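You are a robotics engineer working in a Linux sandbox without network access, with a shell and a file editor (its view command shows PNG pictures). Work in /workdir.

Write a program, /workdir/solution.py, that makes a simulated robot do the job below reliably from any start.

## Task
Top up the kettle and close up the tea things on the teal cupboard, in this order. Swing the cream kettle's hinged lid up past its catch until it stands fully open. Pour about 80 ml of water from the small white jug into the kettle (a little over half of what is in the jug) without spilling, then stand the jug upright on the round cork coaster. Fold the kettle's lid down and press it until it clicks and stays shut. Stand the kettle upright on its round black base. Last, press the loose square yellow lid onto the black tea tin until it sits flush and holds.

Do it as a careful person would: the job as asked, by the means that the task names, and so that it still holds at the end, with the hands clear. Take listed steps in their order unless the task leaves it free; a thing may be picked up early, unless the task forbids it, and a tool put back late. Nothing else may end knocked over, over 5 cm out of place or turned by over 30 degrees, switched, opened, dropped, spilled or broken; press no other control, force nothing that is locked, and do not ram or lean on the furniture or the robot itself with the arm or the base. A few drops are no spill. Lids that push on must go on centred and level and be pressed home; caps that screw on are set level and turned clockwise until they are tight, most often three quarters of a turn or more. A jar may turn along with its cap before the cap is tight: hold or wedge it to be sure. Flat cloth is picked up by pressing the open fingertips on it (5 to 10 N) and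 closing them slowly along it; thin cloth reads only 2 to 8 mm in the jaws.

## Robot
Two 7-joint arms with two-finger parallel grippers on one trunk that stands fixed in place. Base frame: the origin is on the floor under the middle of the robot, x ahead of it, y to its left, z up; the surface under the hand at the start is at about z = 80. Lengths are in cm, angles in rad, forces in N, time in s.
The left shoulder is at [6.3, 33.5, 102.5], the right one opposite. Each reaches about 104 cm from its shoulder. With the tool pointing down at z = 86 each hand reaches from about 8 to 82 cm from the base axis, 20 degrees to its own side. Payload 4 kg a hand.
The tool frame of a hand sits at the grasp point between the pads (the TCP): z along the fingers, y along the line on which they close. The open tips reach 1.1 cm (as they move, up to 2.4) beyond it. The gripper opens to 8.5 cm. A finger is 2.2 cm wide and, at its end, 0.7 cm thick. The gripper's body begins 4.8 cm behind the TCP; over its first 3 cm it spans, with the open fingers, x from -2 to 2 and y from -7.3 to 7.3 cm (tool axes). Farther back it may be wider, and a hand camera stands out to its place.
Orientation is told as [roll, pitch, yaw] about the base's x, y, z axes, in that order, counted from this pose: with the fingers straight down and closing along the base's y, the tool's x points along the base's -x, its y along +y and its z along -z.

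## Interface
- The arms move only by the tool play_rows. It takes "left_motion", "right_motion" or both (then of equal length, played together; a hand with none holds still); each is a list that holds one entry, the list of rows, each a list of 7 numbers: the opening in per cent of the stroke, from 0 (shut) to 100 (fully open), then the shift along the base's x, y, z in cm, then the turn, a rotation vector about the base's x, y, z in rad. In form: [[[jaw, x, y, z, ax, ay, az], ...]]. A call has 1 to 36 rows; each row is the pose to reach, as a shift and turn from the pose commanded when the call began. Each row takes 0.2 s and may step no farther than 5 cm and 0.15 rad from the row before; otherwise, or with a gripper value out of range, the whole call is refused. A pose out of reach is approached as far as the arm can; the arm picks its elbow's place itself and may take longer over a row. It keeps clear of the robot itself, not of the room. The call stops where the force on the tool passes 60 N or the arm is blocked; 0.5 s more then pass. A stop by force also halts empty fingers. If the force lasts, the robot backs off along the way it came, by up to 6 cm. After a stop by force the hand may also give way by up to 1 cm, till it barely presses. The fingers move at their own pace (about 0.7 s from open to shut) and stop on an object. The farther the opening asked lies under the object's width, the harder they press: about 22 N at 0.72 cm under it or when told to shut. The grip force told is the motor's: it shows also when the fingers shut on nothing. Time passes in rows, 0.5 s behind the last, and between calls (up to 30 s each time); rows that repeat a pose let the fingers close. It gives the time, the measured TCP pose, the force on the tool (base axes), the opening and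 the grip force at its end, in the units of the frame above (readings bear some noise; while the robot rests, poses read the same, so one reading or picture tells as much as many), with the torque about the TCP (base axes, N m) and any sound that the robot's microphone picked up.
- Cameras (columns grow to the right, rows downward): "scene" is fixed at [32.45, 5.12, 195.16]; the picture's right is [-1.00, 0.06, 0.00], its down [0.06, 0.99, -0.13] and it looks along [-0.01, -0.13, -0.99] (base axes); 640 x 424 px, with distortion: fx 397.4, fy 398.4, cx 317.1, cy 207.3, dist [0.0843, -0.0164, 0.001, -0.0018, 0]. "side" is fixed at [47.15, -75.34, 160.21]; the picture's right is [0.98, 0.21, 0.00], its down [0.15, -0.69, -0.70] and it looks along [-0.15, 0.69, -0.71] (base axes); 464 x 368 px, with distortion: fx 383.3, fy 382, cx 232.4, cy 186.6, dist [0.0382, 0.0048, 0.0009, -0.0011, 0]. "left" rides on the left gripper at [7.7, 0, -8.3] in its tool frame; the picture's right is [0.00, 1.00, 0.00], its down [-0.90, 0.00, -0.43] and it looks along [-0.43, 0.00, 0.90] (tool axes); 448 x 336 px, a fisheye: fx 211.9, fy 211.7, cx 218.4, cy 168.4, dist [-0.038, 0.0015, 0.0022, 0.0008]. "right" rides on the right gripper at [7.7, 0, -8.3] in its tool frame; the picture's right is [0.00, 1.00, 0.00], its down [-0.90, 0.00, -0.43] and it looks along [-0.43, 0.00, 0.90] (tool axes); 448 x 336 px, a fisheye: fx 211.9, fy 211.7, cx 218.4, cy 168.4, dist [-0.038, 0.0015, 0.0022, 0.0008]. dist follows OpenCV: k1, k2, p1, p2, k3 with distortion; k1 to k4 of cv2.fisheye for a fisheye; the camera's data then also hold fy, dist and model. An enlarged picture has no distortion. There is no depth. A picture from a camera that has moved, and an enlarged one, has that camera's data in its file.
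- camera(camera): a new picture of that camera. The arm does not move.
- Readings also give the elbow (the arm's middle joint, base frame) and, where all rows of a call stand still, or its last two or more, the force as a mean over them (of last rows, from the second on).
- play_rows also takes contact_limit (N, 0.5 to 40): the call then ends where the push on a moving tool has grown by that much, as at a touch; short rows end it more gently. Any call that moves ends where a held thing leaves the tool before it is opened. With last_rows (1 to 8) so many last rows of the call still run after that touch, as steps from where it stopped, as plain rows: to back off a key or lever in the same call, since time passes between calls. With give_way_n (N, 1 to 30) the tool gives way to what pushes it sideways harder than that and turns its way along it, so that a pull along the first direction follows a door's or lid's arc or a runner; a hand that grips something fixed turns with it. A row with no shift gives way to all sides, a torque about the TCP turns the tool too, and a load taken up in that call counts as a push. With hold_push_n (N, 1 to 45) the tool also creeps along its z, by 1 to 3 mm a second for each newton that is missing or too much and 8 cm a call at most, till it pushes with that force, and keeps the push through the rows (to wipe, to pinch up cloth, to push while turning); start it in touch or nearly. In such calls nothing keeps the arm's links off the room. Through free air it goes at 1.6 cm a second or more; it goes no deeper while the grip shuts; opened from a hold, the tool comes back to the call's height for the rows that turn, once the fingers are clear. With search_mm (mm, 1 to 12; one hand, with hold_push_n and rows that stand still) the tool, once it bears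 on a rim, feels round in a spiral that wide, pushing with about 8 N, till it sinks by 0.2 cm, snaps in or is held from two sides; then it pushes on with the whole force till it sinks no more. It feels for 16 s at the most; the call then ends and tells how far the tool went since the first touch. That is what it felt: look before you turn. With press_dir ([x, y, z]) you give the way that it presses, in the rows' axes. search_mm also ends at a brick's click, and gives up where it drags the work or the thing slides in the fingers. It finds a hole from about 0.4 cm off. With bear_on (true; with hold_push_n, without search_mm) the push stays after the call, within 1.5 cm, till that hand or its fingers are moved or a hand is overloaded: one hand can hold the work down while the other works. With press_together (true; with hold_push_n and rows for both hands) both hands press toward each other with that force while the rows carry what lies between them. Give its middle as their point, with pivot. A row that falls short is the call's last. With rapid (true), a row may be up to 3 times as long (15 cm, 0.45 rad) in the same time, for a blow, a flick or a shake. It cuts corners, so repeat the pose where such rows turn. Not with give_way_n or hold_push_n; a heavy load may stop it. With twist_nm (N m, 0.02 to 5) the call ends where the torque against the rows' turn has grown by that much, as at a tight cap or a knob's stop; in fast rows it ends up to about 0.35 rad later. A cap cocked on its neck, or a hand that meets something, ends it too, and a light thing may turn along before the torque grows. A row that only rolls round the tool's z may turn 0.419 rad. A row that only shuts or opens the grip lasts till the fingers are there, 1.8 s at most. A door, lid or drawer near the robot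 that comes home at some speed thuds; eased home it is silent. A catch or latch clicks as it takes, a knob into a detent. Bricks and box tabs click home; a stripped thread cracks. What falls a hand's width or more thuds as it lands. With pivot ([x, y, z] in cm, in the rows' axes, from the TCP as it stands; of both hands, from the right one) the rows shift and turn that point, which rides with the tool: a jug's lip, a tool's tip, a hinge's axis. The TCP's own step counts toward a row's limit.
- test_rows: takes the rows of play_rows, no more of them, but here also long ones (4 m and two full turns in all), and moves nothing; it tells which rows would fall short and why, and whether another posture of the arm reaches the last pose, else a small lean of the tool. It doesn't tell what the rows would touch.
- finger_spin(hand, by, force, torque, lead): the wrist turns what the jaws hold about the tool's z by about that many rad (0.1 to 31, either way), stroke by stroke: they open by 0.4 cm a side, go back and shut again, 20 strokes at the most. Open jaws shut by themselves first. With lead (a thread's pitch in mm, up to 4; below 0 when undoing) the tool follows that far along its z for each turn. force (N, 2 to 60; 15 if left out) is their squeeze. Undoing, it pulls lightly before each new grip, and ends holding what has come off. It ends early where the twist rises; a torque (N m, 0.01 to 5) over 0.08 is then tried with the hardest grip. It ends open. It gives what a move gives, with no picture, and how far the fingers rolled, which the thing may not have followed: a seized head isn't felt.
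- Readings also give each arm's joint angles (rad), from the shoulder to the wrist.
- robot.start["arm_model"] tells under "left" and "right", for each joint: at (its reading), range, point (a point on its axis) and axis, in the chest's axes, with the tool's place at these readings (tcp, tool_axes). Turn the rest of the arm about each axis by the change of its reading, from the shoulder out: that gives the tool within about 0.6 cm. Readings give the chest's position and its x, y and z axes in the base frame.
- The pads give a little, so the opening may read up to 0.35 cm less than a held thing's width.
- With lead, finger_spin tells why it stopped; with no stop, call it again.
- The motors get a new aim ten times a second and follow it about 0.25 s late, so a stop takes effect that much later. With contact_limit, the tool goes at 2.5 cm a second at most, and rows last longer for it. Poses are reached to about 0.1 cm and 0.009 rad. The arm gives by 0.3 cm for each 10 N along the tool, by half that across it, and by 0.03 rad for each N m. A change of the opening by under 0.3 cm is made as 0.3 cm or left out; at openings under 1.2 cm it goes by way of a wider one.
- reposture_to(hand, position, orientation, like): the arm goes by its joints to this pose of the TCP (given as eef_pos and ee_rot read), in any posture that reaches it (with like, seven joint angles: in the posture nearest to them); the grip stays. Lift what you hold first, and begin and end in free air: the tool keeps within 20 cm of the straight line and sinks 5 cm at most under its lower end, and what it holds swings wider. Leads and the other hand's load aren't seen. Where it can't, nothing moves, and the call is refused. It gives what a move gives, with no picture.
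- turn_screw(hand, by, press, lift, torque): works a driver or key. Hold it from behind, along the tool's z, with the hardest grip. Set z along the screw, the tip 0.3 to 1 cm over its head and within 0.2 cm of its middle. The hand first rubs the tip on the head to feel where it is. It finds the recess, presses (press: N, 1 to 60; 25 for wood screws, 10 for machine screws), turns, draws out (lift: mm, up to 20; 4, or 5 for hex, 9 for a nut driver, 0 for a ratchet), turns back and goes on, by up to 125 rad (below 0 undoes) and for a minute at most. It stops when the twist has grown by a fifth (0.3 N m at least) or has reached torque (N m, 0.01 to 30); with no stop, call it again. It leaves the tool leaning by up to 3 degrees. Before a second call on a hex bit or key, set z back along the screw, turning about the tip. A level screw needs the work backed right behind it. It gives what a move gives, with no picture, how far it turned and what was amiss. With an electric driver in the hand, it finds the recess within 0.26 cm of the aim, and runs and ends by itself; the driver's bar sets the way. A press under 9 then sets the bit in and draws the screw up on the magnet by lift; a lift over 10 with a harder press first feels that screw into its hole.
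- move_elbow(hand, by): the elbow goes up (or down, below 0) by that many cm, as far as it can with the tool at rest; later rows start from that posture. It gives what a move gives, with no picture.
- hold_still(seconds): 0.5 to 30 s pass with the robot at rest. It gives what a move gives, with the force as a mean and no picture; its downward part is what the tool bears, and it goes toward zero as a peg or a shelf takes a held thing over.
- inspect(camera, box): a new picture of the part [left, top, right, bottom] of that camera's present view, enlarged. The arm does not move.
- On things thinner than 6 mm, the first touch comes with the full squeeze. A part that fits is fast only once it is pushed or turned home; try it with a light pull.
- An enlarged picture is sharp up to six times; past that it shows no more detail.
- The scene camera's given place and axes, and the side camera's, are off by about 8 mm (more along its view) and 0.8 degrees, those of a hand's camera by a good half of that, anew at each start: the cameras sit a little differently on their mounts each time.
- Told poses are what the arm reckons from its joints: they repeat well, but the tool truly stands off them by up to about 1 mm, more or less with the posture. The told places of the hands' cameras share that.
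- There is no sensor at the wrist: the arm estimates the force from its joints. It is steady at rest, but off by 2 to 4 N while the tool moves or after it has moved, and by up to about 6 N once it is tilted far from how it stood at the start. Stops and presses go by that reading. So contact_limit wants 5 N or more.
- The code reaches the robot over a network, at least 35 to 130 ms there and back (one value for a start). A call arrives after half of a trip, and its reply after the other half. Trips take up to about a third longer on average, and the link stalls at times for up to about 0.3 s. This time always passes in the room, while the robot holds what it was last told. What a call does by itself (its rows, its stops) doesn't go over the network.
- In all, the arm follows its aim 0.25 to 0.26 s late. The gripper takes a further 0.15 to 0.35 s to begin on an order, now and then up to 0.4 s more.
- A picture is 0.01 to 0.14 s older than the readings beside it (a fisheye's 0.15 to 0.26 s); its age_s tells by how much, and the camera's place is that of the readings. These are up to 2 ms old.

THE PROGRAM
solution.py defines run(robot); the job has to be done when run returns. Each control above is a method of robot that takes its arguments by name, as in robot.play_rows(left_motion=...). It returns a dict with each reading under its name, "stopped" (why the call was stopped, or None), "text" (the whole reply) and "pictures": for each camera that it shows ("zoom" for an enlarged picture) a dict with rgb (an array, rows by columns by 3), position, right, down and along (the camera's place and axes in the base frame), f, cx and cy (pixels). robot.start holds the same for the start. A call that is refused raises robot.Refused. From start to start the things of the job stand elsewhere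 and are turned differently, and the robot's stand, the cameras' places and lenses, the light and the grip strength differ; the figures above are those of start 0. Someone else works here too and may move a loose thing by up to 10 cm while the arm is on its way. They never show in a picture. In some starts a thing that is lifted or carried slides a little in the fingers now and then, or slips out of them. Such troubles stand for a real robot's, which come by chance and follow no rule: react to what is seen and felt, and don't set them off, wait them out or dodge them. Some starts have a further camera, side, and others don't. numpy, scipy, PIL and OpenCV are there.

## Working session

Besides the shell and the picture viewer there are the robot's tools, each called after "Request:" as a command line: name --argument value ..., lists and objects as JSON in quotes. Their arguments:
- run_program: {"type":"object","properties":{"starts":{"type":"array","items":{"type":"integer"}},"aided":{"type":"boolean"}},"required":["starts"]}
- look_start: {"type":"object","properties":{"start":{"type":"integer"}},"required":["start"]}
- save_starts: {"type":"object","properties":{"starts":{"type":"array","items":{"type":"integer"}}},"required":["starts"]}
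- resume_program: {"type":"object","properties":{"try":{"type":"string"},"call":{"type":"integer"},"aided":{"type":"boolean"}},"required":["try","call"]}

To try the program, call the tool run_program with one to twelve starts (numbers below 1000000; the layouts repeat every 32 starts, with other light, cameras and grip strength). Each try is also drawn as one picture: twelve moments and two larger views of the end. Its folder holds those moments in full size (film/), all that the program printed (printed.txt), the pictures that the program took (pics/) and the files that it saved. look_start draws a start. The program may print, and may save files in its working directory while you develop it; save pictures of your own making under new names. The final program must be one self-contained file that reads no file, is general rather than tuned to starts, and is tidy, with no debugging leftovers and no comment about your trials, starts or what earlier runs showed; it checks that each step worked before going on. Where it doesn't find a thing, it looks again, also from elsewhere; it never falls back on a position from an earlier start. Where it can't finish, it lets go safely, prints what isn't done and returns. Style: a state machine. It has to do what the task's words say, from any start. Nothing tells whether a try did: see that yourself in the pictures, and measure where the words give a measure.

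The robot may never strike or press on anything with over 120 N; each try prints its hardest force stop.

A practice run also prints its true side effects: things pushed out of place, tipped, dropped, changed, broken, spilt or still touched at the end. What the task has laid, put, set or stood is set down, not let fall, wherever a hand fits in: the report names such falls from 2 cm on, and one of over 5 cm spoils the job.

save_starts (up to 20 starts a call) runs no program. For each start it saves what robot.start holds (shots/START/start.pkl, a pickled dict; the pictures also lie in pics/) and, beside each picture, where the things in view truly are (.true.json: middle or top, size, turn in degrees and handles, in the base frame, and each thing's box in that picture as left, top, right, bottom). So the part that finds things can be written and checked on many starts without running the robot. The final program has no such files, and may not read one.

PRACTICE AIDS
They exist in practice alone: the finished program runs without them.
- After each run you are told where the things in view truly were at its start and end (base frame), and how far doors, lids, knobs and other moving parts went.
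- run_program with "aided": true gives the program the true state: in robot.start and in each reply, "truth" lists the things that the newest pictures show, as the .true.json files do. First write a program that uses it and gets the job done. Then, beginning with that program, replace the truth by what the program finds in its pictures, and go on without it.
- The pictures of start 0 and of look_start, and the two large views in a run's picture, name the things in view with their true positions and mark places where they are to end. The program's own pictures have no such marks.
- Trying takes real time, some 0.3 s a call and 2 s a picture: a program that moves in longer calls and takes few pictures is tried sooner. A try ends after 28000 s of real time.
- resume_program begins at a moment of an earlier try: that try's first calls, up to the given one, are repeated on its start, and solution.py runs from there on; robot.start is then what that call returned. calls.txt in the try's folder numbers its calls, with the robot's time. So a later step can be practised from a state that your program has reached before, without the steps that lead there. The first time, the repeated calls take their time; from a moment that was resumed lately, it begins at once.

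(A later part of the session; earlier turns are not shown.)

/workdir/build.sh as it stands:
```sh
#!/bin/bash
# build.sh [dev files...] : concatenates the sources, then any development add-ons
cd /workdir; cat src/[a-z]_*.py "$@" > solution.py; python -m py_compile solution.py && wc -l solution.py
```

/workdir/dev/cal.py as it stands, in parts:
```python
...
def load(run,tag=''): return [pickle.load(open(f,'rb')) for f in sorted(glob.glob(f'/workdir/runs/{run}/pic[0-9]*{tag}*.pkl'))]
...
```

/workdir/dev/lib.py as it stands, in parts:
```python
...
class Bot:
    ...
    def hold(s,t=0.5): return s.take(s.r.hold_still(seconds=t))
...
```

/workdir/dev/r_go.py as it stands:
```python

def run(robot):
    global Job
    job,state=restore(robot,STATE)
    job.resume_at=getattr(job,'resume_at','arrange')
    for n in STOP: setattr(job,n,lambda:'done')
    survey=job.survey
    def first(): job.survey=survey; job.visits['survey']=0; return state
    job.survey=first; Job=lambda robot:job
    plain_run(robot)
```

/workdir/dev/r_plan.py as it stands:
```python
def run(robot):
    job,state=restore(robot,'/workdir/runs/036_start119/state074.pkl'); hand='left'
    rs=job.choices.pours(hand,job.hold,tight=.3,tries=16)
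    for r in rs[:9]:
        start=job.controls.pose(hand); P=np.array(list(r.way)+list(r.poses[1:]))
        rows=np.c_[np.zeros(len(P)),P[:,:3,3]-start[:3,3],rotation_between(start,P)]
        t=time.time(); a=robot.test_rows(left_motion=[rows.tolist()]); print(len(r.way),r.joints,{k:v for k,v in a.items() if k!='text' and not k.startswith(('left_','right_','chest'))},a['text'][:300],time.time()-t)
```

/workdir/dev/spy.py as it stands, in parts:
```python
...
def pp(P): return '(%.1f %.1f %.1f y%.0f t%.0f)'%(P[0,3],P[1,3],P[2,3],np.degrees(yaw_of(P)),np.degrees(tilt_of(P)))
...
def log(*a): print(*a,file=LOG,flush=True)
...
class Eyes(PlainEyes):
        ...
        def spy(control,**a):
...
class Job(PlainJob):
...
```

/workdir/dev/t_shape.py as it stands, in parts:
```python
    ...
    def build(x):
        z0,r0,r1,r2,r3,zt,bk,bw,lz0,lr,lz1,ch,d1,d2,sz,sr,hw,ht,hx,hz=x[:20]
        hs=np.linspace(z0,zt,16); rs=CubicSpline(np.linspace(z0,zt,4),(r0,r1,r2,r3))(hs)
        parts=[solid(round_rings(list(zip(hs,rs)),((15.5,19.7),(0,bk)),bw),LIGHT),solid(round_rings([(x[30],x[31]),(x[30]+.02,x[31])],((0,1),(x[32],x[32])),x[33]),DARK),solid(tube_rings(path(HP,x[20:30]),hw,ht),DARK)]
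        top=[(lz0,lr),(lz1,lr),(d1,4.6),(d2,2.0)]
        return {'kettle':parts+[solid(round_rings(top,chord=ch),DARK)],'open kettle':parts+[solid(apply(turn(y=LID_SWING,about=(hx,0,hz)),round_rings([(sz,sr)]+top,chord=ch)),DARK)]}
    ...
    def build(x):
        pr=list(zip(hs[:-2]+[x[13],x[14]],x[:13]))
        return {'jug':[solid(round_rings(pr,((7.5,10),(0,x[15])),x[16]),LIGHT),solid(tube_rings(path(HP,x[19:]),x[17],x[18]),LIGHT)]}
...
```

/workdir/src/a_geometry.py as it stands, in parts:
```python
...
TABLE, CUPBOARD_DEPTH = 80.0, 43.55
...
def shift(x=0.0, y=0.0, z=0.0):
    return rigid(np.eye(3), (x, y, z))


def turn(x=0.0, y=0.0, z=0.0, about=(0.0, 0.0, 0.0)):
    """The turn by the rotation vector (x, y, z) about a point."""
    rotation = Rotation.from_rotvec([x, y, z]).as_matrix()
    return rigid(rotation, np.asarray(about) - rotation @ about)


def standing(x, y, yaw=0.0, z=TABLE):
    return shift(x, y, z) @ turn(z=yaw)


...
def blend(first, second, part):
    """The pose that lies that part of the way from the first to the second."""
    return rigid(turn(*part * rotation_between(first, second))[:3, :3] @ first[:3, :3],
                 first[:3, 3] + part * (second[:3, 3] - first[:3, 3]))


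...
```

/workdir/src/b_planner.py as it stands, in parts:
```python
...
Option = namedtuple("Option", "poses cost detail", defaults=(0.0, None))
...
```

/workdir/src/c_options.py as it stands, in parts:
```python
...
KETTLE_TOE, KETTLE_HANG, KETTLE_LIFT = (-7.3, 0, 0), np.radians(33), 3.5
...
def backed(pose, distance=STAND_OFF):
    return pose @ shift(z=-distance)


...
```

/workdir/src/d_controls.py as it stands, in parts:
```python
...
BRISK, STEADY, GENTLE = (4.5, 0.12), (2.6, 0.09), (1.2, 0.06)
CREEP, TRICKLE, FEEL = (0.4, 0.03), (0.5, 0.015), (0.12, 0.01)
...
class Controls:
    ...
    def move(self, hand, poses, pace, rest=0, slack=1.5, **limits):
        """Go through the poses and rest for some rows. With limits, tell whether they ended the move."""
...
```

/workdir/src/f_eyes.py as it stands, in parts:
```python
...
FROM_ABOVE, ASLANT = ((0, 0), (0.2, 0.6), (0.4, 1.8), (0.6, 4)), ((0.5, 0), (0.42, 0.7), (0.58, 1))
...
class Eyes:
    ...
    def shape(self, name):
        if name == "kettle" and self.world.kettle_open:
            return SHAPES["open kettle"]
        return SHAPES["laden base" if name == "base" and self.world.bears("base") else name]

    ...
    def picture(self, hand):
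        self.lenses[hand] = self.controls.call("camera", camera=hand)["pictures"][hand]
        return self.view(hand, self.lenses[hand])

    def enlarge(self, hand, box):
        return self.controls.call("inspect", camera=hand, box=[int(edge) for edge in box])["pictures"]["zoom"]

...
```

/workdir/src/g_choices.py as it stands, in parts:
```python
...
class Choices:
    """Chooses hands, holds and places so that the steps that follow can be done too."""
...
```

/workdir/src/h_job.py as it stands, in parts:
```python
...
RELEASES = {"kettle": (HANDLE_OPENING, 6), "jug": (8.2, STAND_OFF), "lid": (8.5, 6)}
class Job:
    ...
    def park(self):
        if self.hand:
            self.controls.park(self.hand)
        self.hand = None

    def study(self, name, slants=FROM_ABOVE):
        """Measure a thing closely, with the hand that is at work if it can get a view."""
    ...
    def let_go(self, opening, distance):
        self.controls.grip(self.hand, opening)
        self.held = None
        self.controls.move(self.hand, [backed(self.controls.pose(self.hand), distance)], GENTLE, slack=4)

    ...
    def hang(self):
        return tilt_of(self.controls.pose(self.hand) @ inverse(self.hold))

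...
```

```bash
cd /workdir && cat > /tmp/c1.py <<'E'
import json,glob,numpy as np
for i in range(32):
    T={}
    for f in glob.glob(f'/workdir/shots/{i}/pics/*.true.json'):
        d=json.load(open(f)); d=d if isinstance(d,list) else d.get('things',d)
        for t in d: T[t['name']]=t
    b=T['electric kettle base']; B=np.array(b['top'][:2]); y=b['yaw']
    p=T.get('kettle plug',{}).get('centre')
    s=''
    if p:
        d=np.array(p[:2])-B; a=np.degrees(np.arctan2(d[1],d[0])); s='plug dist %.0f dir %.0f  exit-plug %.0f'%(np.hypot(*d),a,(y-a+180)%360-180)
    print(i,B,y,p,s,T.get('kettle cord',{}).get('centre'),T.get('kettle cord',{}).get('size'))
E
python /tmp/c1.py; cat dev/lib.py | head -60; ls runs/039_start114 | tr '\n' ' '
```

```text
0 [ 56.1 -36.7] -62.0 None  None None
1 [ 40.8 -38.5] -67.0 None  None None
2 [ 57.4 -42.9] -2.0 [66.8, -46.0, 98.0] plug dist 10 dir -18  exit-plug 16 None None
3 [ 58.4 -33.6] 179.0 None  None None
4 [ 53.  -37.7] -100.0 None  None None
5 [ 35.8 -39. ] 22.0 None  None None
6 [ 43.5 -32.5] -4.0 None  None None
7 [ 58.  -37.9] -105.0 None  None None
8 [ 54.9 -44. ] 168.0 None  None None
9 [ 62.1 -46.7] -33.0 None  None None
10 [ 51.3 -39.3] -135.0 None  None None
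11 [ 45.6 -30.7] -23.0 None  None None
12 [ 68.4 -27.7] 43.0 None  None None
13 [ 51.9 -34.6] -81.0 None  None None
14 [ 45.1 -43.1] 91.0 None  None None
15 [ 38.6 -37.6] 16.0 None  None None
16 [ 52.5 -35.1] -177.0 None  None None
17 [ 56.  -33.7] 75.0 None  [61.4, -30.1, 89.3] None
18 [ 59.9 -39. ] 142.0 None  None None
19 [ 40.2 -36.6] -58.0 None  None None
20 [ 52.4 -30.6] 62.0 None  None None
21 [ 54.7 -42.3] 94.0 None  None None
22 [ 52.  -29.6] 56.0 None  None None
23 [ 37.7 -38.7] -2.0 None  None None
24 [ 51.7 -35.2] -106.0 None  None None
25 [ 52.  -34.6] 63.0 None  None None
26 [ 42.7 -29.8] -89.0 None  None None
27 [ 51.9 -29.6] -90.0 None  None None
28 [ 46.2 -45.8] 10.0 [66.8, -51.0, 98.0] plug dist 21 dir -14  exit-plug 24 None None
29 [ 56.9 -36.2] -99.0 None  [62.3, -45.8, 87.4] None
30 [ 42.  -36.5] -20.0 None  None None
31 [ 55.9 -38.2] 76.0 None  None None
import numpy as np, time, pickle, cv2, os
from scipy.spatial.transform import Rotation as Rot
np.set_printoptions(precision=3,suppress=True,linewidth=200)
R0=np.diag([-1.,1.,-1.])
def rv(v): return Rot.from_rotvec(np.asarray(v,float)).as_matrix()
def logr(R): return Rot.from_matrix(R).as_rotvec()
def Rz(a): return rv([0,0,a])
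def Ry(a): return rv([0,a,0])
def Rx(a): return rv([a,0,0])
def A(*a): return np.array(a,float)
def unit(v): return np.asarray(v,float)/np.linalg.norm(v)
D=np.deg2rad
CAM_P=A(7.7,0,-8.3)
class Cam:
    def __init__(s,p):
        s.p=np.array(p['position'],float); s.R=np.array([p['right'],p['down'],p['along']],float).T
        u,_,vt=np.linalg.svd(s.R); s.R=u@vt
        s.f=np.array([p['f'],p.get('fy',p['f'])]); s.c=np.array([p['cx'],p['cy']]); s.dist=p.get('dist'); s.model=p.get('model'); s.rgb=p.get('rgb')
    def proj(s,X):
        q=(np.asarray(X,float)-s.p)@s.R
        if s.model=='fisheye':
            r=np.hypot(q[...,0],q[...,1])+1e-12; t=np.arctan2(r,q[...,2]); k=s.dist; t2=t*t
            n=q[...,:2]*(t*(1+t2*(k[0]+t2*(k[1]+t2*(k[2]+t2*k[3]))))/r)[...,None]
        else:
            n=q[...,:2]/q[...,2:]
            if s.dist is not None:
                k=s.dist; x,y=n[...,0],n[...,1]; r2=x*x+y*y; g=1+r2*(k[0]+r2*(k[1]+r2*k[4]))
                n=np.stack([x*g+2*k[2]*x*y+k[3]*(r2+2*x*x),y*g+k[2]*(r2+2*y*y)+2*k[3]*x*y],-1)
        return n*s.f+s.c
    def ray(s,uv):
        n=(np.asarray(uv,float)-s.c)/s.f
        if s.model=='fisheye':
            d=np.linalg.norm(n,axis=-1)+1e-12; t=d.copy(); k=s.dist
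            for _ in range(10):
                t2=t*t; t=d/(1+t2*(k[0]+t2*(k[1]+t2*(k[2]+t2*k[3]))))
            q=np.concatenate([n*(np.sin(t)/d)[...,None],np.cos(t)[...,None]],-1)
        else:
            if s.dist is not None:
                n=cv2.undistortPoints(n.reshape(-1,1,2),np.eye(3),np.array(s.dist)).reshape(n.shape)
            q=np.concatenate([n,np.ones(n.shape[:-1]+(1,))],-1); q/=np.linalg.norm(q,axis=-1,keepdims=True)
        return q@s.R.T
    def hit(s,uv,z):
        d=s.ray(uv); return s.p+d*((z-s.p[2])/d[...,2])[...,None]
class Bot:
    def __init__(s,robot):
        s.r=robot; s.last=dict(robot.start); s.truth={}; s.take(robot.start); s.n=0
        s.cmd={h:s.pose(h) for h in('left','right')}; s.jaw={h:min(100,s.last[h+'_finger_gap']/0.085) for h in s.cmd}
        s.lens={}; s.log=[]
        for h in s.cmd:
            if h in robot.start.get('pictures',{}): s.lens[h]=robot.start['pictures'][h]
    def take(s,r):
        s.last.update(r)
        for t in r.get('truth') or []: s.truth[t['name']]=t
        return r
    def pose(s,h): return np.array(s.last[h+'_eef_pos']),Rot.from_euler('xyz',s.last[h+'_ee_rot']).as_matrix()@R0
    def path(s,h,way,speed=20,wspeed=0.7,jaw=None,settle=0,say=False,**kw):
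        if jaw is not None: s.jaw[h]=jaw
        P=[]; p,R=s.cmd[h]
        for p1,R1 in way:
            p1=np.array(p1,float); w=logr(R1@R.T)
calls.txt film film.png log.txt pic000_finger.pkl pic001_finger.pkl pic002_finger.pkl pic003_finger.pkl pic004_survey.pkl pic005_survey.pkl pic006_survey.pkl pic007_survey.pkl pic008_study_jug.pkl pic009_study_kettle.pkl pic010_correction_jug.pkl pic011_held_jug.pkl pic012_held_jug.pkl pic013_study_jug.pkl pic014_study_kettle.pkl pic015_correction_kettle.pkl pic016_study_kettle.pkl pic017_study_coaster.pkl pic018_correction_jug.pkl pic019_held_jug.pkl pic020_correction_kettle.pkl pic021_held_jug.pkl pic022_held_jug.pkl pic023_held_jug.pkl pic024_study_jug.pkl pic025_study_coaster.pkl pic026_correction_jug.pkl pic027_held_jug.pkl pic028_correction_coaster.pkl pic029_held_jug.pkl pic030_study_jug.pkl pic031_confirm_coaster.pkl pic032_correction_kettle.pkl pic033_study_kettle.pkl pic034_study_base.pkl pic035_correction_kettle.pkl pic036_held_kettle.pkl pic037_held_kettle.pkl pic038_correction_base.pkl pic039_held_kettle.pkl pic040_study_kettle.pkl pic041_confirm_base.pkl pic042_correction_kettle.pkl pic043_held_kettle.pkl pic044_correction_base.pkl pic045_held_kettle.pkl pic046_study_kettle.pkl pic047_confirm_base.pkl pic048_study_lid.pkl pic049_study_tin.pkl pic050_correction_lid.pkl pic051_held_lid.pkl pic052_correction_tin.pkl pic053_held_lid.pkl pic054_held_lid.pkl pic055_held_lid.pkl pic056_held_lid.pkl pic057_held_lid.pkl pic058_held_lid.pkl pic059_confirm_lid.pkl pic060_study_lid.pkl pic061_confirm_jug.pkl pic062_confirm_kettle.pkl pics printed.txt solution.py state000.pkl state022.pkl state042.pkl state049.pkl state064.pkl state072.pkl state080.pkl state087.pkl state102.pkl state108.pkl state115.pkl state126.pkl state147.pkl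 state152.pkl state169.pkl state175.pkl state218.pkl state227.pkl 
```

```bash
cd /workdir && cat > /tmp/c2.py <<'E'
import pickle,glob,numpy as np,cv2,sys
ims=[]
for f in sys.argv[2:]:
    d=pickle.load(open(f,'rb')); im=d['pic']['rgb'][...,::-1]; s=400/max(im.shape[:2]); im=cv2.resize(im,None,fx=s,fy=s,interpolation=cv2.INTER_AREA)
    c=np.zeros((400,400,3),np.uint8); c[:im.shape[0],:im.shape[1]]=im; c=(255*(c/255.)**.65).astype(np.uint8)
    cv2.putText(c,f.split('/')[-2][4:]+' '+f.split('/')[-1][3:-4],(3,14),0,.5,(0,0,255),1); ims.append(c)
while len(ims)%4: ims.append(ims[0]*0)
cv2.imwrite(sys.argv[1],np.vstack([np.hstack(ims[i:i+4]) for i in range(0,len(ims),4)]))
E
python /tmp/c2.py /tmp/m.png runs/039_start{99,104,106,112,114,121}/pic*_study_base.pkl runs/039_start{99,104,106,112,114,121}/pic*_correction_base.pkl
```

```text
(no output)
```

View /tmp/m.png

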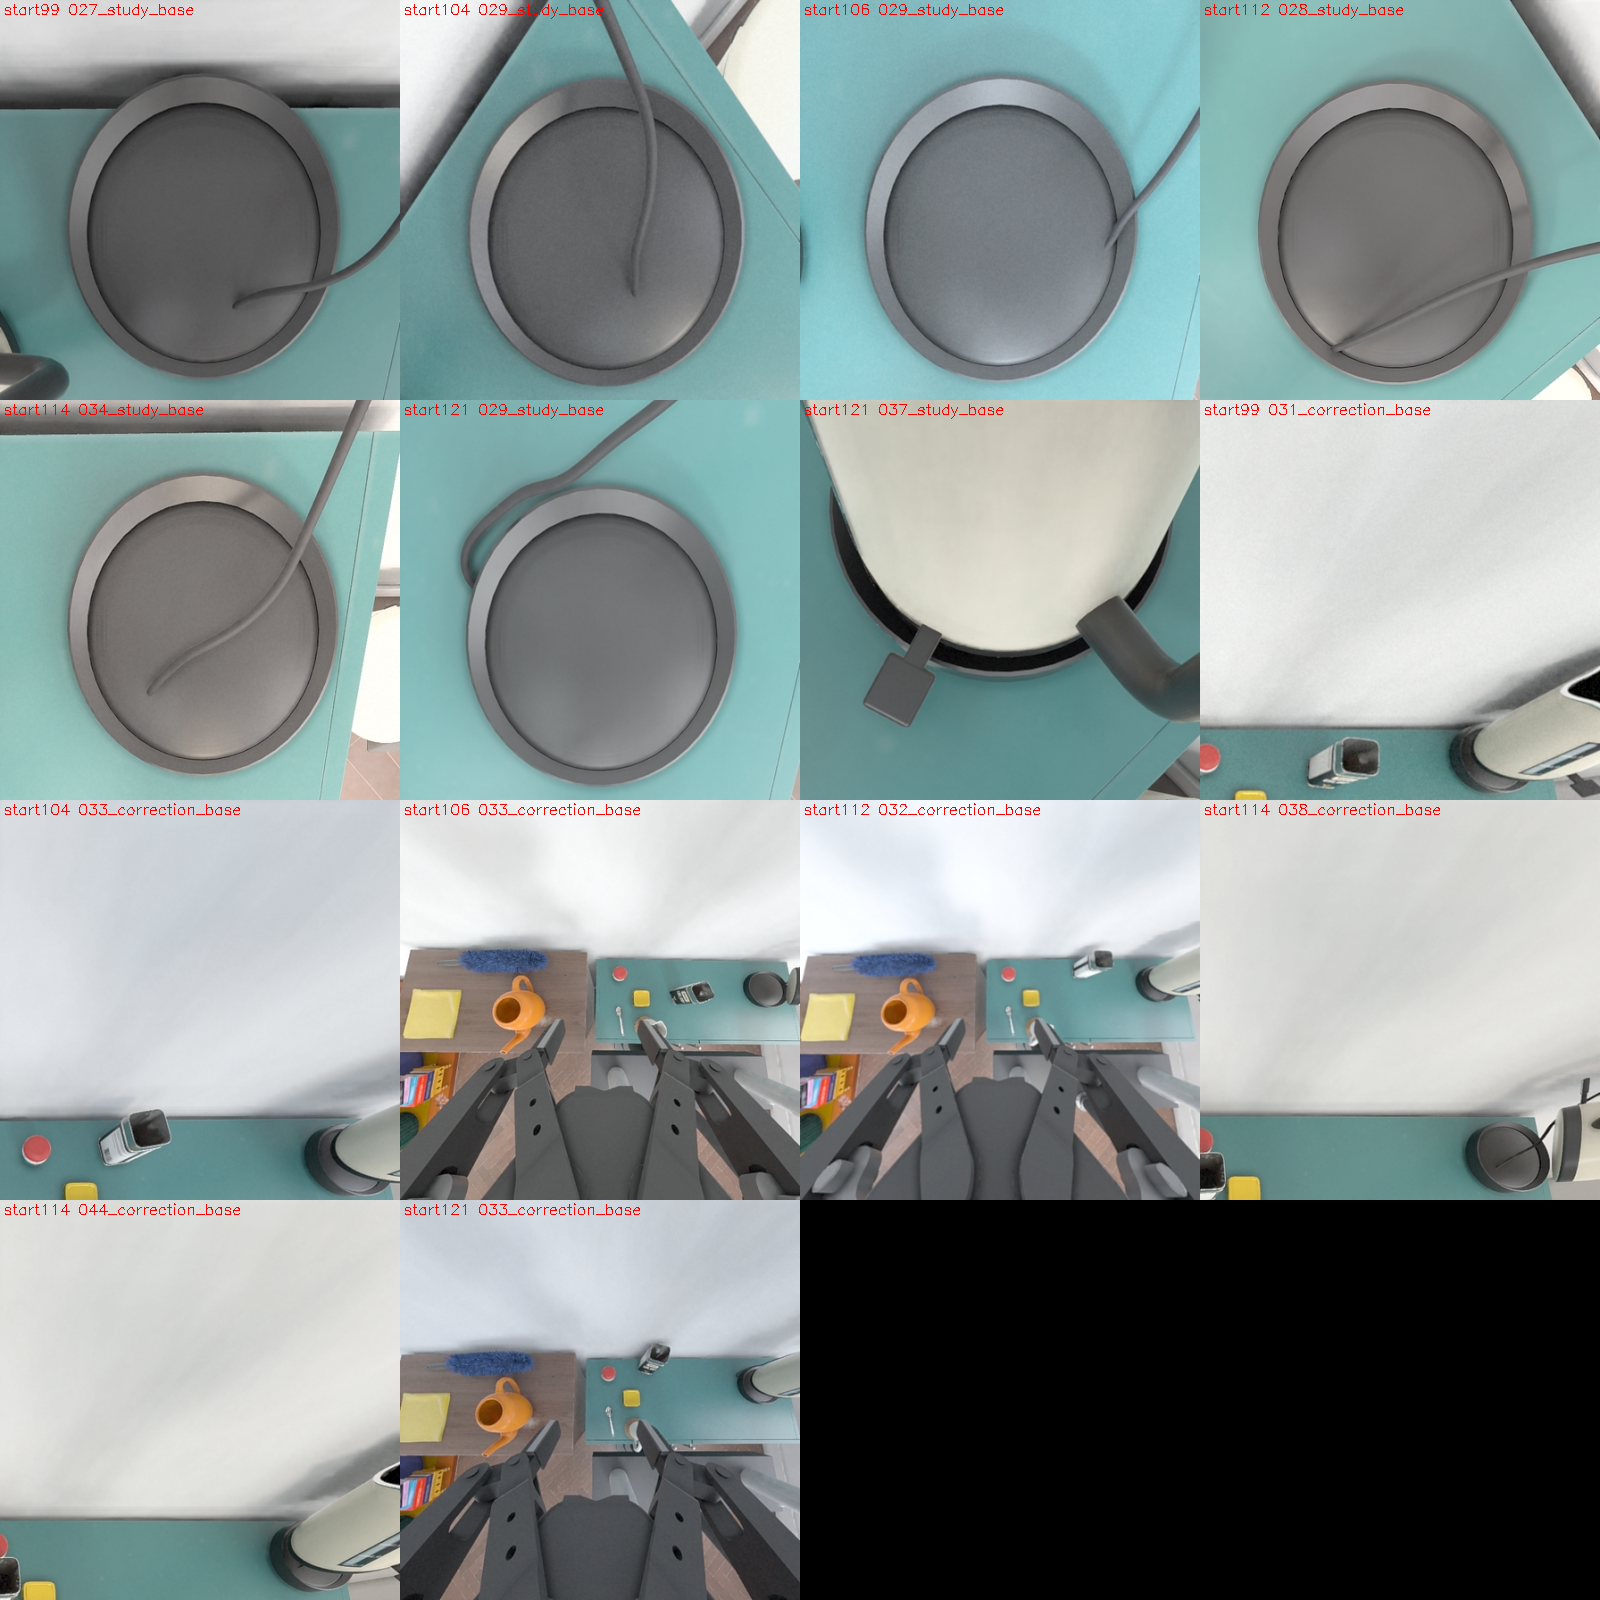

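```bash
cd /workdir && sed -n 140,330p src/b_planner.py; cat src/a_geometry.py | sed -n 1,140p
```

```text
Load = namedtuple("Load", "name in_tool")
Option = namedtuple("Option", "poses cost detail", defaults=(0.0, None))
Route = namedtuple("Route", "hand way poses detail joints cost")


class Planner:
    """Picks, from ways of doing a step, those that the arm can reach and follow without touching anything."""

    def __init__(self, world, arms):
        self.world, self.arms = world, arms
        self.joints = {hand: arm.rest for hand, arm in arms.items()}
        self.random = np.random.default_rng(0)
        self.effort = 1

    def search(self, routes, efforts=(1, 2, 3)):
        """The best result of a search for routes, which is repeated with more options and less room to spare."""
        found = None
        for self.effort in efforts:
            found = routes()
            if found:
                break
        self.effort = 1
        return found[0] if found and isinstance(found, list) else found

    def insist(self, routes, what):
        found = self.search(routes, (1, 2, 3, 3, 3))
        if not found:
            raise NoWay(f"found no way to {what}")
        return found

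    def body(self, hand):
        """Spheres that cover an arm as it stands."""
        tool, points, _ = self.arms[hand].chain(self.joints[hand][None])
        spheres = hand_spheres(8.5)
        links = Arm.link_centres(points[0, (1, 3, 5), :])
        return np.vstack([apply(tool[0], spheres[:, :3]), links]), np.r_[spheres[:, 3], np.full(len(links), 6.0)]

    def hand_room(self, poses, gap, load=None, touch=(), ignore=(), seated=False):
        """The free distance round the hand and its load at each pose. Fingers and load may meet things in touch."""
        spheres = hand_spheres(gap)
        count = len(spheres)
        if load:
            carried = np.array(SPHERES[load.name])
            spheres = np.vstack([spheres, np.c_[apply(load.in_tool, carried[:, :3]), carried[:, 3]]])
        index = np.arange(len(spheres))
        working = (index < FINGER_SPHERES) | (index >= count)
        exempt = {name: working for name in touch}
        exempt.update({name: index >= 0 for name in list(ignore) + ([load.name] if load else [])})
        return self.world.room(apply(poses, spheres[:, :3]), spheres[:, 3], exempt, working & seated).min(axis=-1)

    def detour(self, hand, start, goal, style, level):
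        """Poses to pass between start and goal. With level, the tool turns only about the vertical."""
        if style == 0:
            return [goal]
        draw = self.random.uniform
        low = max(start[2, 3], goal[2, 3])
        height = draw(low, max(low + 3, 118.0 if style > 3 else 108.0))
        middle = turn(*rotation_between(start, goal) / 2) @ start
        middle[:3, 3] = *(start[:2, 3] + goal[:2, 3]) / 2, height
        if style > 2:
            middle[:2, 3] = np.minimum(middle[:2, 3] + draw((-14, -12), (4, 12)), (self.world.wall - 14, 60))
        if style % 2 == 0 and level:
            middle[:3, :3] = turn(z=draw(-np.pi, np.pi))[:3, :3] @ middle[:3, :3]
        elif style % 2 == 0:
            home = unit(self.arms[hand].shoulder[:2] - middle[:2, 3])
            middle = tool_at(middle[:3, 3], draw(-np.pi, np.pi), draw(0, 0.6) * home + draw(-0.35, 0.35, 2))
        rise, fall = ([shift(z=draw(0.5, 1.0) * (height - end[2, 3])) @ end] if end[2, 3] < height - 4 else []
                      for end in (start, goal))
        return rise + [middle] + fall + [goal]

    def routes(self, hand, options, gap, load=None, touch=(), ignore=(), joints=None, tight=0.5, keep=20, tries=10):
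        """The options that can be done, cheapest first, each with the way from the present posture to its start."""
        arm = self.arms[hand]
        joints = self.joints[hand] if joints is None else joints
        start = arm.chain(joints[None])[0][0]
        ranked = []
        for option in options:
            poses = np.array(option.poses)
            reach = np.linalg.norm(poses[:, :3, 3] - 31 * poses[:, :3, 2] - arm.shoulder, axis=1)
            if reach.min() > 26.5 and reach.max() < 72.5:
                steps = steps_along(np.concatenate([poses[:1], poses]), 2.0, 0.1)
                room = self.hand_room(steps, gap, load, touch, ignore, seated=True).min()
                if room > tight - 0.15 * (self.effort - 1):
                    strain = max(0, reach.max() - 66) / 6 + max(0, 32 - reach.min()) / 6
                    ranked.append((option.cost + strain + max(0, 2.5 - room), option, steps))
        ranked.sort(key=lambda entry: entry[0])

        candidates = []
        for cost, option, steps in ranked[:keep * self.effort]:
            ends = self.hand_room(np.array([start, option.poses[0]]), gap, load, ignore=ignore)
            needed = min(1.8, ends.min() - 0.15)
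            for style in range(tries + (tries > 1) * 3 * (self.effort - 1)):
                way = self.detour(hand, start, option.poses[0], style, level=load is not None)
                travel = steps_along([start] + way, 3.0, 0.12)
                room = self.hand_room(travel, gap, load, ignore=ignore)
                if room.min() > needed:
                    toll = 0.05 * np.maximum(0, 3.5 - room).sum() + 0.015 * len(travel)
                    candidates.append((cost + toll, option, way, np.concatenate([travel, steps])))
        if not candidates:
            return []

        length = max(len(path) for *_, path in candidates)
        paths = np.array([path[np.minimum(np.arange(length), len(path) - 1)] for *_, path in candidates])
        postures, places = arm.follow(joints, paths)
        slack = np.minimum(postures - arm.limits[:, 0], arm.limits[:, 1] - postures)
        first_slack = np.minimum(joints - arm.limits[:, 0], arm.limits[:, 1] - joints)
        slack = np.where(slack > first_slack - 0.02, np.maximum(slack, 0.15), slack).min(axis=(1, 2))
        jumps = np.abs(np.diff(postures, axis=1, prepend=np.tile(joints, (len(paths), 1, 1)))).max(axis=2)
        links = Arm.link_centres(places)
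        link_room = self.world.room(links[:, :, 1:], 5.5, {name: np.True_ for name in ignore}).min(axis=(1, 2))
        centres, radii = self.body(OTHER[hand])
        own = np.concatenate([links, apply(paths, [(0, 0, -z) for z in (2, 10, 20, 31)])], axis=2)[:, ::2]
        squares = (own ** 2).sum(axis=-1)[..., None] + (centres ** 2).sum(axis=-1) - 2 * own @ centres.T
        arm_room = (np.sqrt(np.maximum(squares, 0)) - radii - 8).min(axis=(1, 2, 3))

        best = {}
        for index, (cost, option, way, _) in enumerate(candidates):
            if slack[index] > 0.1 and jumps[index].max() < 0.45 and link_room[index] > 1 and arm_room[index] > 0:
                cost += (0.08 * jumps[index].sum() + 4 * max(0, 0.4 - slack[index])
                         + 5 * max(0, jumps[index].max() - 0.22) + 0.5 * max(0, abs(postures[index, -1, 2]) - 0.6))
                if id(option) not in best or cost < best[id(option)].cost:
                    best[id(option)] = Route(hand, way, option.poses, option.detail, postures[index, -1], cost)
        return sorted(best.values(), key=lambda route: route.cost)


"""Top up the kettle and close up the tea things.

Lengths are in cm and angles in rad. A pose is a 4 x 4 matrix in the robot's base frame. A thing's own
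frame stands in the middle of its foot, with z up and x toward its handle.
"""
import re
from collections import Counter, namedtuple
from contextlib import contextmanager, suppress
from itertools import dropwhile, islice, product

import cv2
import numpy as np
from scipy.interpolate import CubicSpline
from scipy.ndimage import gaussian_filter1d
from scipy.signal import find_peaks
from scipy.spatial.transform import Rotation

TABLE, CUPBOARD_DEPTH = 80.0, 43.55
SIDES = {"left": 1, "right": -1}
OTHER = {"left": "right", "right": "left"}
FINGERS_DOWN = np.diag([-1.0, 1.0, -1.0])


class Trouble(Exception):
    """A step did not work out."""


class NoWay(Trouble):
    """The arms cannot do a step as things stand."""


class Unseen(Trouble):
    """A thing is not seen where it should be."""


# ----------------------------------------------------------------------------- geometry

def rigid(rotation, position):
    pose = np.eye(4)
    pose[:3, :3], pose[:3, 3] = rotation, position
    return pose


def shift(x=0.0, y=0.0, z=0.0):
    return rigid(np.eye(3), (x, y, z))


def turn(x=0.0, y=0.0, z=0.0, about=(0.0, 0.0, 0.0)):
    """The turn by the rotation vector (x, y, z) about a point."""
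    rotation = Rotation.from_rotvec([x, y, z]).as_matrix()
    return rigid(rotation, np.asarray(about) - rotation @ about)


def standing(x, y, yaw=0.0, z=TABLE):
    return shift(x, y, z) @ turn(z=yaw)


def inverse(pose):
    return np.linalg.inv(pose)


def apply(pose, points):
    return np.asarray(points, float) @ np.swapaxes(pose[..., :3, :3], -1, -2) + (
        pose[..., None, :3, 3] if pose.ndim > 2 else pose[:3, 3])


def unit(vectors):
    return vectors / (np.linalg.norm(vectors, axis=-1, keepdims=True) + 1e-12)


def circle(count):
    return np.arange(count) * 2 * np.pi / count


def yaw_of(pose):
    return np.arctan2(pose[1, 0], pose[0, 0])


def tilt_of(pose):
    return np.arccos(np.clip(abs(pose[2, 2]), 0, 1))


def rotation_between(first, second):
    return Rotation.from_matrix(second[..., :3, :3] @ np.swapaxes(first[..., :3, :3], -1, -2)).as_rotvec()


def apart(first, second):
    """Distance and angle between two poses."""
    return (np.linalg.norm(first[..., :3, 3] - second[..., :3, 3], axis=-1),
            np.linalg.norm(rotation_between(first, second), axis=-1))


def blend(first, second, part):
    """The pose that lies that part of the way from the first to the second."""
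    return rigid(turn(*part * rotation_between(first, second))[:3, :3] @ first[:3, :3],
                 first[:3, 3] + part * (second[:3, 3] - first[:3, 3]))


def tool_at(point, camera_side, lean=(0.0, 0.0), beyond=0.0):
    """The tool with its camera toward an azimuth, its wrist tipped along x and y, and point beyond its TCP."""
    upright = turn(z=camera_side + np.pi) @ rigid(FINGERS_DOWN, 0)
    return shift(*point) @ turn(-lean[1], lean[0]) @ upright @ shift(z=-beyond)


def steps_along(poses, length, angle, eased=False):
    """The poses after the first on the way through all of them, at most a length and an angle apart."""
    poses = np.asarray(poses)
    turns = rotation_between(poses[:-1], poses[1:])
    moves = np.diff(poses[:, :3, 3], axis=0)
    spans = np.maximum(np.linalg.norm(moves, axis=1) / length, np.linalg.norm(turns, axis=1) / angle) + 1e-9
    pace = np.ones(max(1, int(np.ceil(spans.sum()))))
    if eased:
        pace = np.r_[0.3, 0.7, pace[2:], 0.7, 0.3]
    where = np.interp(np.cumsum(pace) / pace.sum() * spans.sum(), np.r_[0, np.cumsum(spans)], np.arange(len(poses)))
    index = np.minimum(where.astype(int), len(spans) - 1)
    part = (where - index)[:, None]
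    steps = poses[index]
    steps[:, :3, :3] = Rotation.from_rotvec(turns[index] * part).as_matrix() @ steps[:, :3, :3]
    steps[:, :3, 3] += moves[index] * part
    return steps
```

```bash
cd /workdir && cat > dev/plough.py <<'E'


def sweeping(stand, hold, hanging, hang, reach):
    def tilt(d):
        cross=min((d*d+8.6**2-7.4**2)/(2*d),d+7.3) if d>0 else 7.3
        return np.arctan(0.6/(cross-d+7.3))
    ways=[(reach,t) for t in np.linspace(hang,tilt(reach),5)]+[(d,tilt(d)) for d in np.linspace(reach,0,7)[1:]]+[(0,0)]
    return [stand@shift(d)@turn(y=-t,about=KETTLE_TOE)@blend(hold,hanging,t/hang) for d,t in ways]
def kettle_put_options(hold, hang, stands):
    for (stand, cost), swivel in product(stands, (0, -0.25, 0.25)):
        rock = sweeping(stand, hold @ turn(y=swivel), hold, hang, REACH)
        poses = [shift(z=TABLE + KETTLE_LIFT - stand[2, 3]) @ rock[0]] + rock + [backed(rock[-1], 4)]
        yield Option(poses, cost + 12 * abs(swivel), (stand, swivel))
_seats=Choices.seats
def seats(s,name):
    if name!='kettle': return _seats(s,name)
    p=s.world.poses['base']
    return [(standing(*p[:2,3],np.radians(YAW+d),TABLE+1.7),abs(d)/10) for d in range(-40,41,5)]
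Choices.seats=seats
_lower=Job.lower
def lower(s,stand,swivel=0.):
    if s.held!='kettle': return _lower(s,stand,swivel)
    log('stand',pp(stand),swivel)
    rock=sweeping(stand,s.hold@turn(y=swivel),s.hold,s.hang(),REACH); c=s.controls; h=s.hand
    def show():
        r=c.readings; s.eyes.enlarge(h,(110,20,330,240)); T=s.eyes.truth
        log('  f',np.round(r[h+'_wrist_force'],1),[(n,T[n].get('centre',T[n].get('top')),T[n].get('yaw'),T[n].get('tilt')) for n in('kettle','kettle base') if n in T and n in s.eyes.fresh])
    c.move(h,[shift(z=.8)@rock[0]],GENTLE); c.move(h,rock[:5],CREEP,rest=2); show()
    c.move(h,rock[5:7],CREEP,rest=2); show()
    c.move(h,rock[7:9],CREEP,rest=2); show()
    c.move(h,rock[9:11],CREEP,rest=2); show()
    c.move(h,[shift(z=-.2)@rock[-1]],FEEL,contact_limit=9)
    s.world.poses['kettle']=stand; s.let_go(*RELEASES['kettle'])
Job.lower=lower
def check_kettle(s):
    s.study('kettle',ASLANT); s.eyes.picture(s.hand)
    with suppress(Trouble): s.study('base',ASLANT)
    s.eyes.picture(s.hand); s.park(); s.eyes.picture('right'); return 'done'
Job.check_kettle=check_kettle
E
cat > dev/pl.sh <<'E'
#!/bin/bash
cd /workdir; echo "STATE='/workdir/runs/$1/state$(printf %03d $2).pkl'; STOP=[]; YAW=$3; REACH=$4" > dev/r_plan.py; ./build.sh dev/spy.py dev/r_plan.py dev/plough.py dev/r_go.py
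E
chmod +x dev/pl.sh; dev/pl.sh 039_start112 104 80 10
```

```text
1901 solution.py
```

Request:
resume_program --try "039_start112" --call 104 --aided true

```text
start 112: the program ran to its end; ended at 329 s after 42 calls; force stops 0; side effects: none; picture: runs/048_start112/film.png
truly, at the start (base frame, cm): kettle lid middle [39.8, -8.2, 99.9], turned to -0.0 degrees (shut 0.0, open 82.0); milk jug middle [44.7, 8.9, 85.0], turned 43.0 degrees; kettle middle [39.5, -11.0, 89.8], turned -96.0 degrees; coaster middle [31.5, 24.9, 80.3], turned 87.0 degrees; electric kettle base top [52.5, -35.1, 81.7], turned -177.0 degrees; tea tin middle [60.0, 0.9, 85.6], turned -3.0 degrees; kettle switch middle [29.6, -12.4, 82.2], turned to -0.0 degrees (shut 0.0, open 14.0); lid middle [46.0, 27.0, 80.9], turned 0.0 degrees
truly, at the end (base frame, cm): kettle lid middle [52.6, -35.2, 101.9], turned to -0.0 degrees (shut 0.0, open 82.0); milk jug middle [30.3, 26.3, 85.6], turned 135.0 degrees; kettle middle [53.0, -31.9, 91.9], turned 85.0 degrees; coaster middle [31.5, 24.9, 80.3], turned 87.0 degrees; electric kettle base top [52.2, -36.5, 81.7], turned -174.0 degrees; tea tin middle [60.0, 0.9, 85.6], turned -3.0 degrees; kettle cord middle [54.8, -42.6, 87.0]; kettle plug middle [66.8, -46.0, 98.0], turned -90.0 degrees; teaspoon middle [35.0, 37.0, 80.7], turned 10.0 degrees; dial middle [57.0, 38.0, 84.8], turned to 0.0 degrees (shut 0.0, open 355.0); kettle base middle [52.2, -36.5, 81.1], turned 96.0 degrees; lid middle [46.0, 27.0, 80.9], turned 0.0 degrees; kitchen timer middle [57.0, 38.0, 81.7], turned -90.0 degrees; teapot middle [39.6, 75.0, 91.9], turned 0.0 degrees; kettle switch middle [62.9, -29.9, 84.6], turned to 0.0 degrees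 (shut 0.0, open 14.0)
truly, parts that move: kettle lid turns from 0 (shut) to 82 (open) degrees: -0 at the start, -0 to 82 on the way, -0 at the end; kettle switch turns from 0 (shut) to 14 (open) degrees: -0 at the start, -0 to -0 on the way, 0 at the end; dial turns from 0 (shut) to 355 (open) degrees: 0 at the start, 0 to 0 on the way, 0 at the end; left tea cupboard door turns from 0 (shut) to 108 (open) degrees: 0 at the start, 0 to 0 on the way, 0 at the end
Done: the kettle's lid clicked shut and the tin's lid snapped home
```

```bash
cd /workdir && cut -c1-170 runs/048_start112/log.txt; python /tmp/c2.py /tmp/m.png $(ls runs/048_start112/pic0*.pkl | tail -12)
```

```text
move_kettle call 0 t245
     ~ 1 heard: click
   000 r study_base (52.7 -35.1 80.0 y42 t0) s0.88/48 err [0.18 0.02 0.  ] y0 true tilt 0
   001 r correction_kettle (39.6 -8.1 80.0 y-99 t0) s0.91/109 err [ 0.   -0.04  0.  ] y0 true tilt 0
   003 r held_kettle (39.2 -11.5 87.5 y-99 t32) moved 0.4/1 gap 2.37 s0.78/86+0.79/93+0.75/63 err [ 0.06 -0.04  0.1 ] y0 true tilt 31
   006 r held_kettle (53.4 -26.5 87.1 y85 t31) moved 0.4/1 gap 2.37 s0.81/48+0.81/48+0.82/50+0.84/62+0.89/56 err [-0.03 -0.24  0.02] y-0 true tilt 31
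stand (52.7 -35.1 81.7 y85 t0) 0
  f [-1.2  3.9 -9.9] [('kettle', [53.7, -23.8, 93.2], 85.0, 11), ('kettle base', [52.5, -35.1, 81.1], 93.0, 0)]
  f [  0.9   3.  -10.2] [('kettle', [53.4, -26.2, 92.6], 85.0, 7), ('kettle base', [52.5, -35.1, 81.1], 93.0, 0)]
  f [ 0.6  2.  -5.9] [('kettle', [53.1, -29.1, 92.1], 85.0, 4), ('kettle base', [52.5, -35.1, 81.1], 93.0, 0)]
  f [-0.4  6.6 -3.8] [('kettle', [53.0, -31.9, 92.0], 85.0, 3), ('kettle base', [52.2, -36.5, 81.1], 96.0, 0)]
     ~ 27 stopped in row 7 (right hand): the force on the tool changed by as much as was asked; the commanded pose now lies on the row's line, as far along as the tool go
check_kettle call 29 t308
   011 r study_kettle (52.9 -34.8 82.1 y85 t3) s0.78/156 err [-0.03 -0.2   0.15] y0 true tilt 3
   013 r study_base (52.6 -36.4 80.0 y42 t0) s0.54/26 err [0.36 0.11 0.  ] y0 true tilt 0
```

View /tmp/m.png

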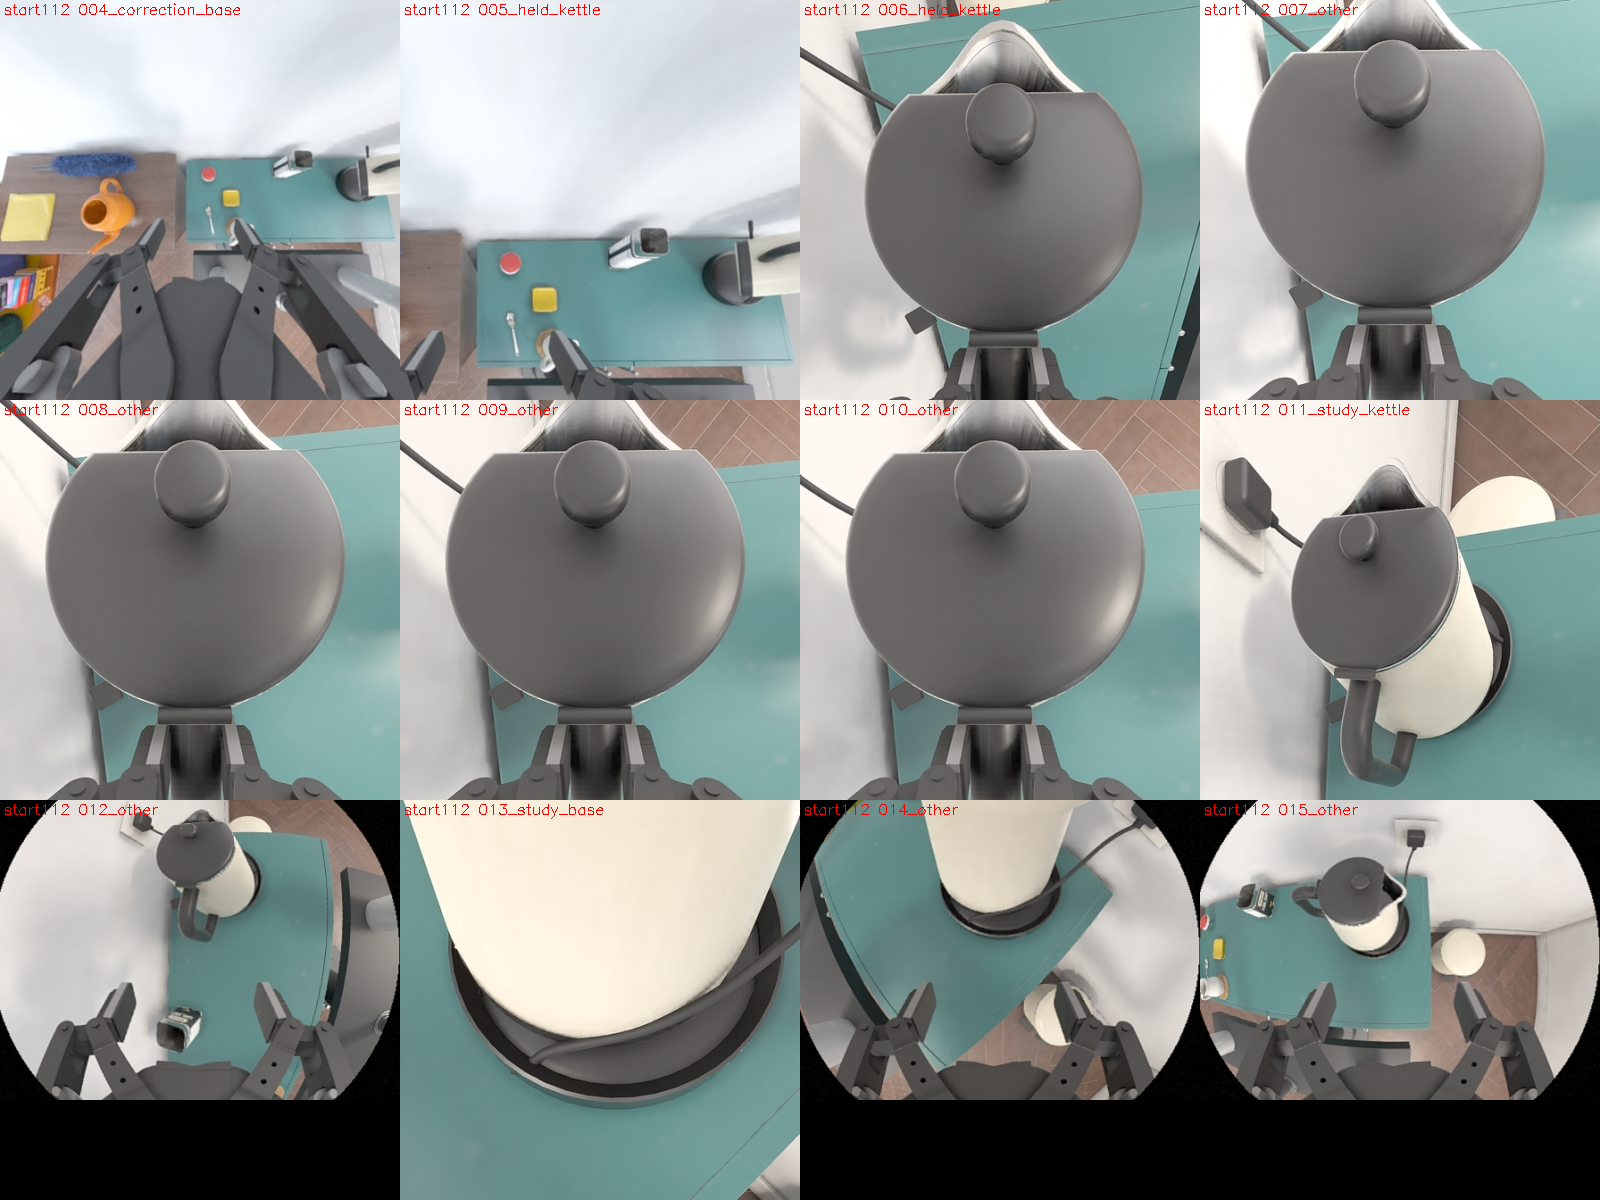

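```bash
cd /workdir && python - <<'E'
s=open('dev/plough.py').read()
s=s.replace("""    c.move(h,[shift(z=-.2)@rock[-1]],FEEL,contact_limit=9)
""","""    way=np.array([np.cos(np.radians(ON)),np.sin(np.radians(ON)),0])
    for k in (1.5,3):
        c.move(h,[shift(*k*way)@shift(z=-.2)@rock[-2]],CREEP,rest=2); show()
    stand=shift(*3*way)@stand; s.world.poses['base']=shift(*3*way)@s.world.poses['base']
    c.move(h,[shift(*3*way)@shift(z=-.2)@rock[-1]],FEEL,contact_limit=9)
""")
open('dev/plough.py','w').write(s)
s=open('dev/pl.sh').read().replace('REACH=$4"','REACH=$4; ON=$5"'); open('dev/pl.sh','w').write(s)
E
dev/pl.sh 039_start112 104 80 10 -70
```

```text
1905 solution.py
```

Request:
resume_program --try "039_start112" --call 104 --aided true

```text
start 112: the program ran to its end; ended at 332 s after 45 calls; force stops 0; side effects: none; picture: runs/049_start112/film.png
truly, at the start (base frame, cm): kettle lid middle [39.8, -8.2, 99.9], turned to -0.0 degrees (shut 0.0, open 82.0); milk jug middle [44.7, 8.9, 85.0], turned 43.0 degrees; kettle middle [39.5, -11.0, 89.8], turned -96.0 degrees; coaster middle [31.5, 24.9, 80.3], turned 87.0 degrees; electric kettle base top [52.5, -35.1, 81.7], turned -177.0 degrees; tea tin middle [60.0, 0.9, 85.6], turned -3.0 degrees; kettle switch middle [29.6, -12.4, 82.2], turned to -0.0 degrees (shut 0.0, open 14.0); lid middle [46.0, 27.0, 80.9], turned 0.0 degrees
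truly, at the end (base frame, cm): kettle lid middle [53.4, -37.9, 101.5], turned to -0.0 degrees (shut 0.0, open 82.0); milk jug middle [30.3, 26.3, 85.6], turned 135.0 degrees; kettle middle [53.8, -35.1, 91.4], turned 84.0 degrees; coaster middle [31.5, 24.9, 80.3], turned 87.0 degrees; electric kettle base top [53.0, -38.4, 81.7], turned -174.0 degrees; tea tin middle [60.0, 0.9, 85.6], turned -3.0 degrees; kettle cord middle [54.6, -44.4, 87.0]; kettle plug middle [66.8, -46.0, 98.0], turned -90.0 degrees; teaspoon middle [35.0, 37.0, 80.7], turned 10.0 degrees; dial middle [57.0, 38.0, 84.8], turned to 0.0 degrees (shut 0.0, open 355.0); kettle base middle [53.0, -38.4, 81.1], turned 96.0 degrees; lid middle [46.0, 27.0, 80.9], turned 0.0 degrees; kitchen timer middle [57.0, 38.0, 81.7], turned -90.0 degrees; teapot middle [39.6, 75.0, 91.9], turned 0.0 degrees; kettle switch middle [63.7, -33.7, 83.8], turned to 0.0 degrees (shut 0.0, open 14.0)
truly, parts that move: kettle lid turns from 0 (shut) to 82 (open) degrees: -0 at the start, -0 to 1.1 on the way, -0 at the end; kettle switch turns from 0 (shut) to 14 (open) degrees: -0 at the start, -0 to -0 on the way, 0 at the end; dial turns from 0 (shut) to 355 (open) degrees: 0 at the start, 0 to 0 on the way, 0 at the end
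Done: the kettle's lid clicked shut and the tin's lid snapped home
```

```bash
cd /workdir && sed -n '/^stand/,$p' runs/049_start112/log.txt | cut -c1-170; dev/pl.sh 039_start104 108 90 10 -45
```

```text
stand (52.7 -35.0 81.7 y85 t0) 0
  f [-1.   3.5 -9. ] [('kettle', [53.6, -23.6, 93.3], 85.0, 12), ('kettle base', [52.5, -35.1, 81.1], 93.0, 0)]
  f [ 0.   3.7 -8.5] [('kettle', [53.4, -26.3, 92.5], 85.0, 7), ('kettle base', [52.5, -35.1, 81.1], 93.0, 0)]
  f [ 1.2  4.4 -5.5] [('kettle', [53.1, -29.0, 92.2], 85.0, 5), ('kettle base', [52.5, -35.1, 81.1], 93.0, 0)]
  f [-0.4  7.7 -1.4] [('kettle', [53.0, -32.0, 92.0], 85.0, 3), ('kettle base', [52.1, -36.2, 81.1], 96.0, 0)]
  f [-2.3  7.2  1.6] [('kettle', [53.2, -33.5, 91.9], 85.0, 3), ('kettle base', [52.2, -37.2, 81.1], 97.0, 0)]
  f [-2.9  6.2  2. ] [('kettle', [53.8, -35.2, 91.7], 85.0, 2), ('kettle base', [52.6, -38.4, 81.1], 97.0, 0)]
check_kettle call 33 t316
   013 r study_kettle (53.6 -38.5 81.8 y84 t1) s0.77/152 err [-0.01 -0.16  0.12] y0 true tilt 0
   015 r study_base (53.1 -38.7 80.0 y42 t0) s0.73/22 err [ 0.06 -0.31  0.  ] y0 true tilt 0
1905 solution.py
```

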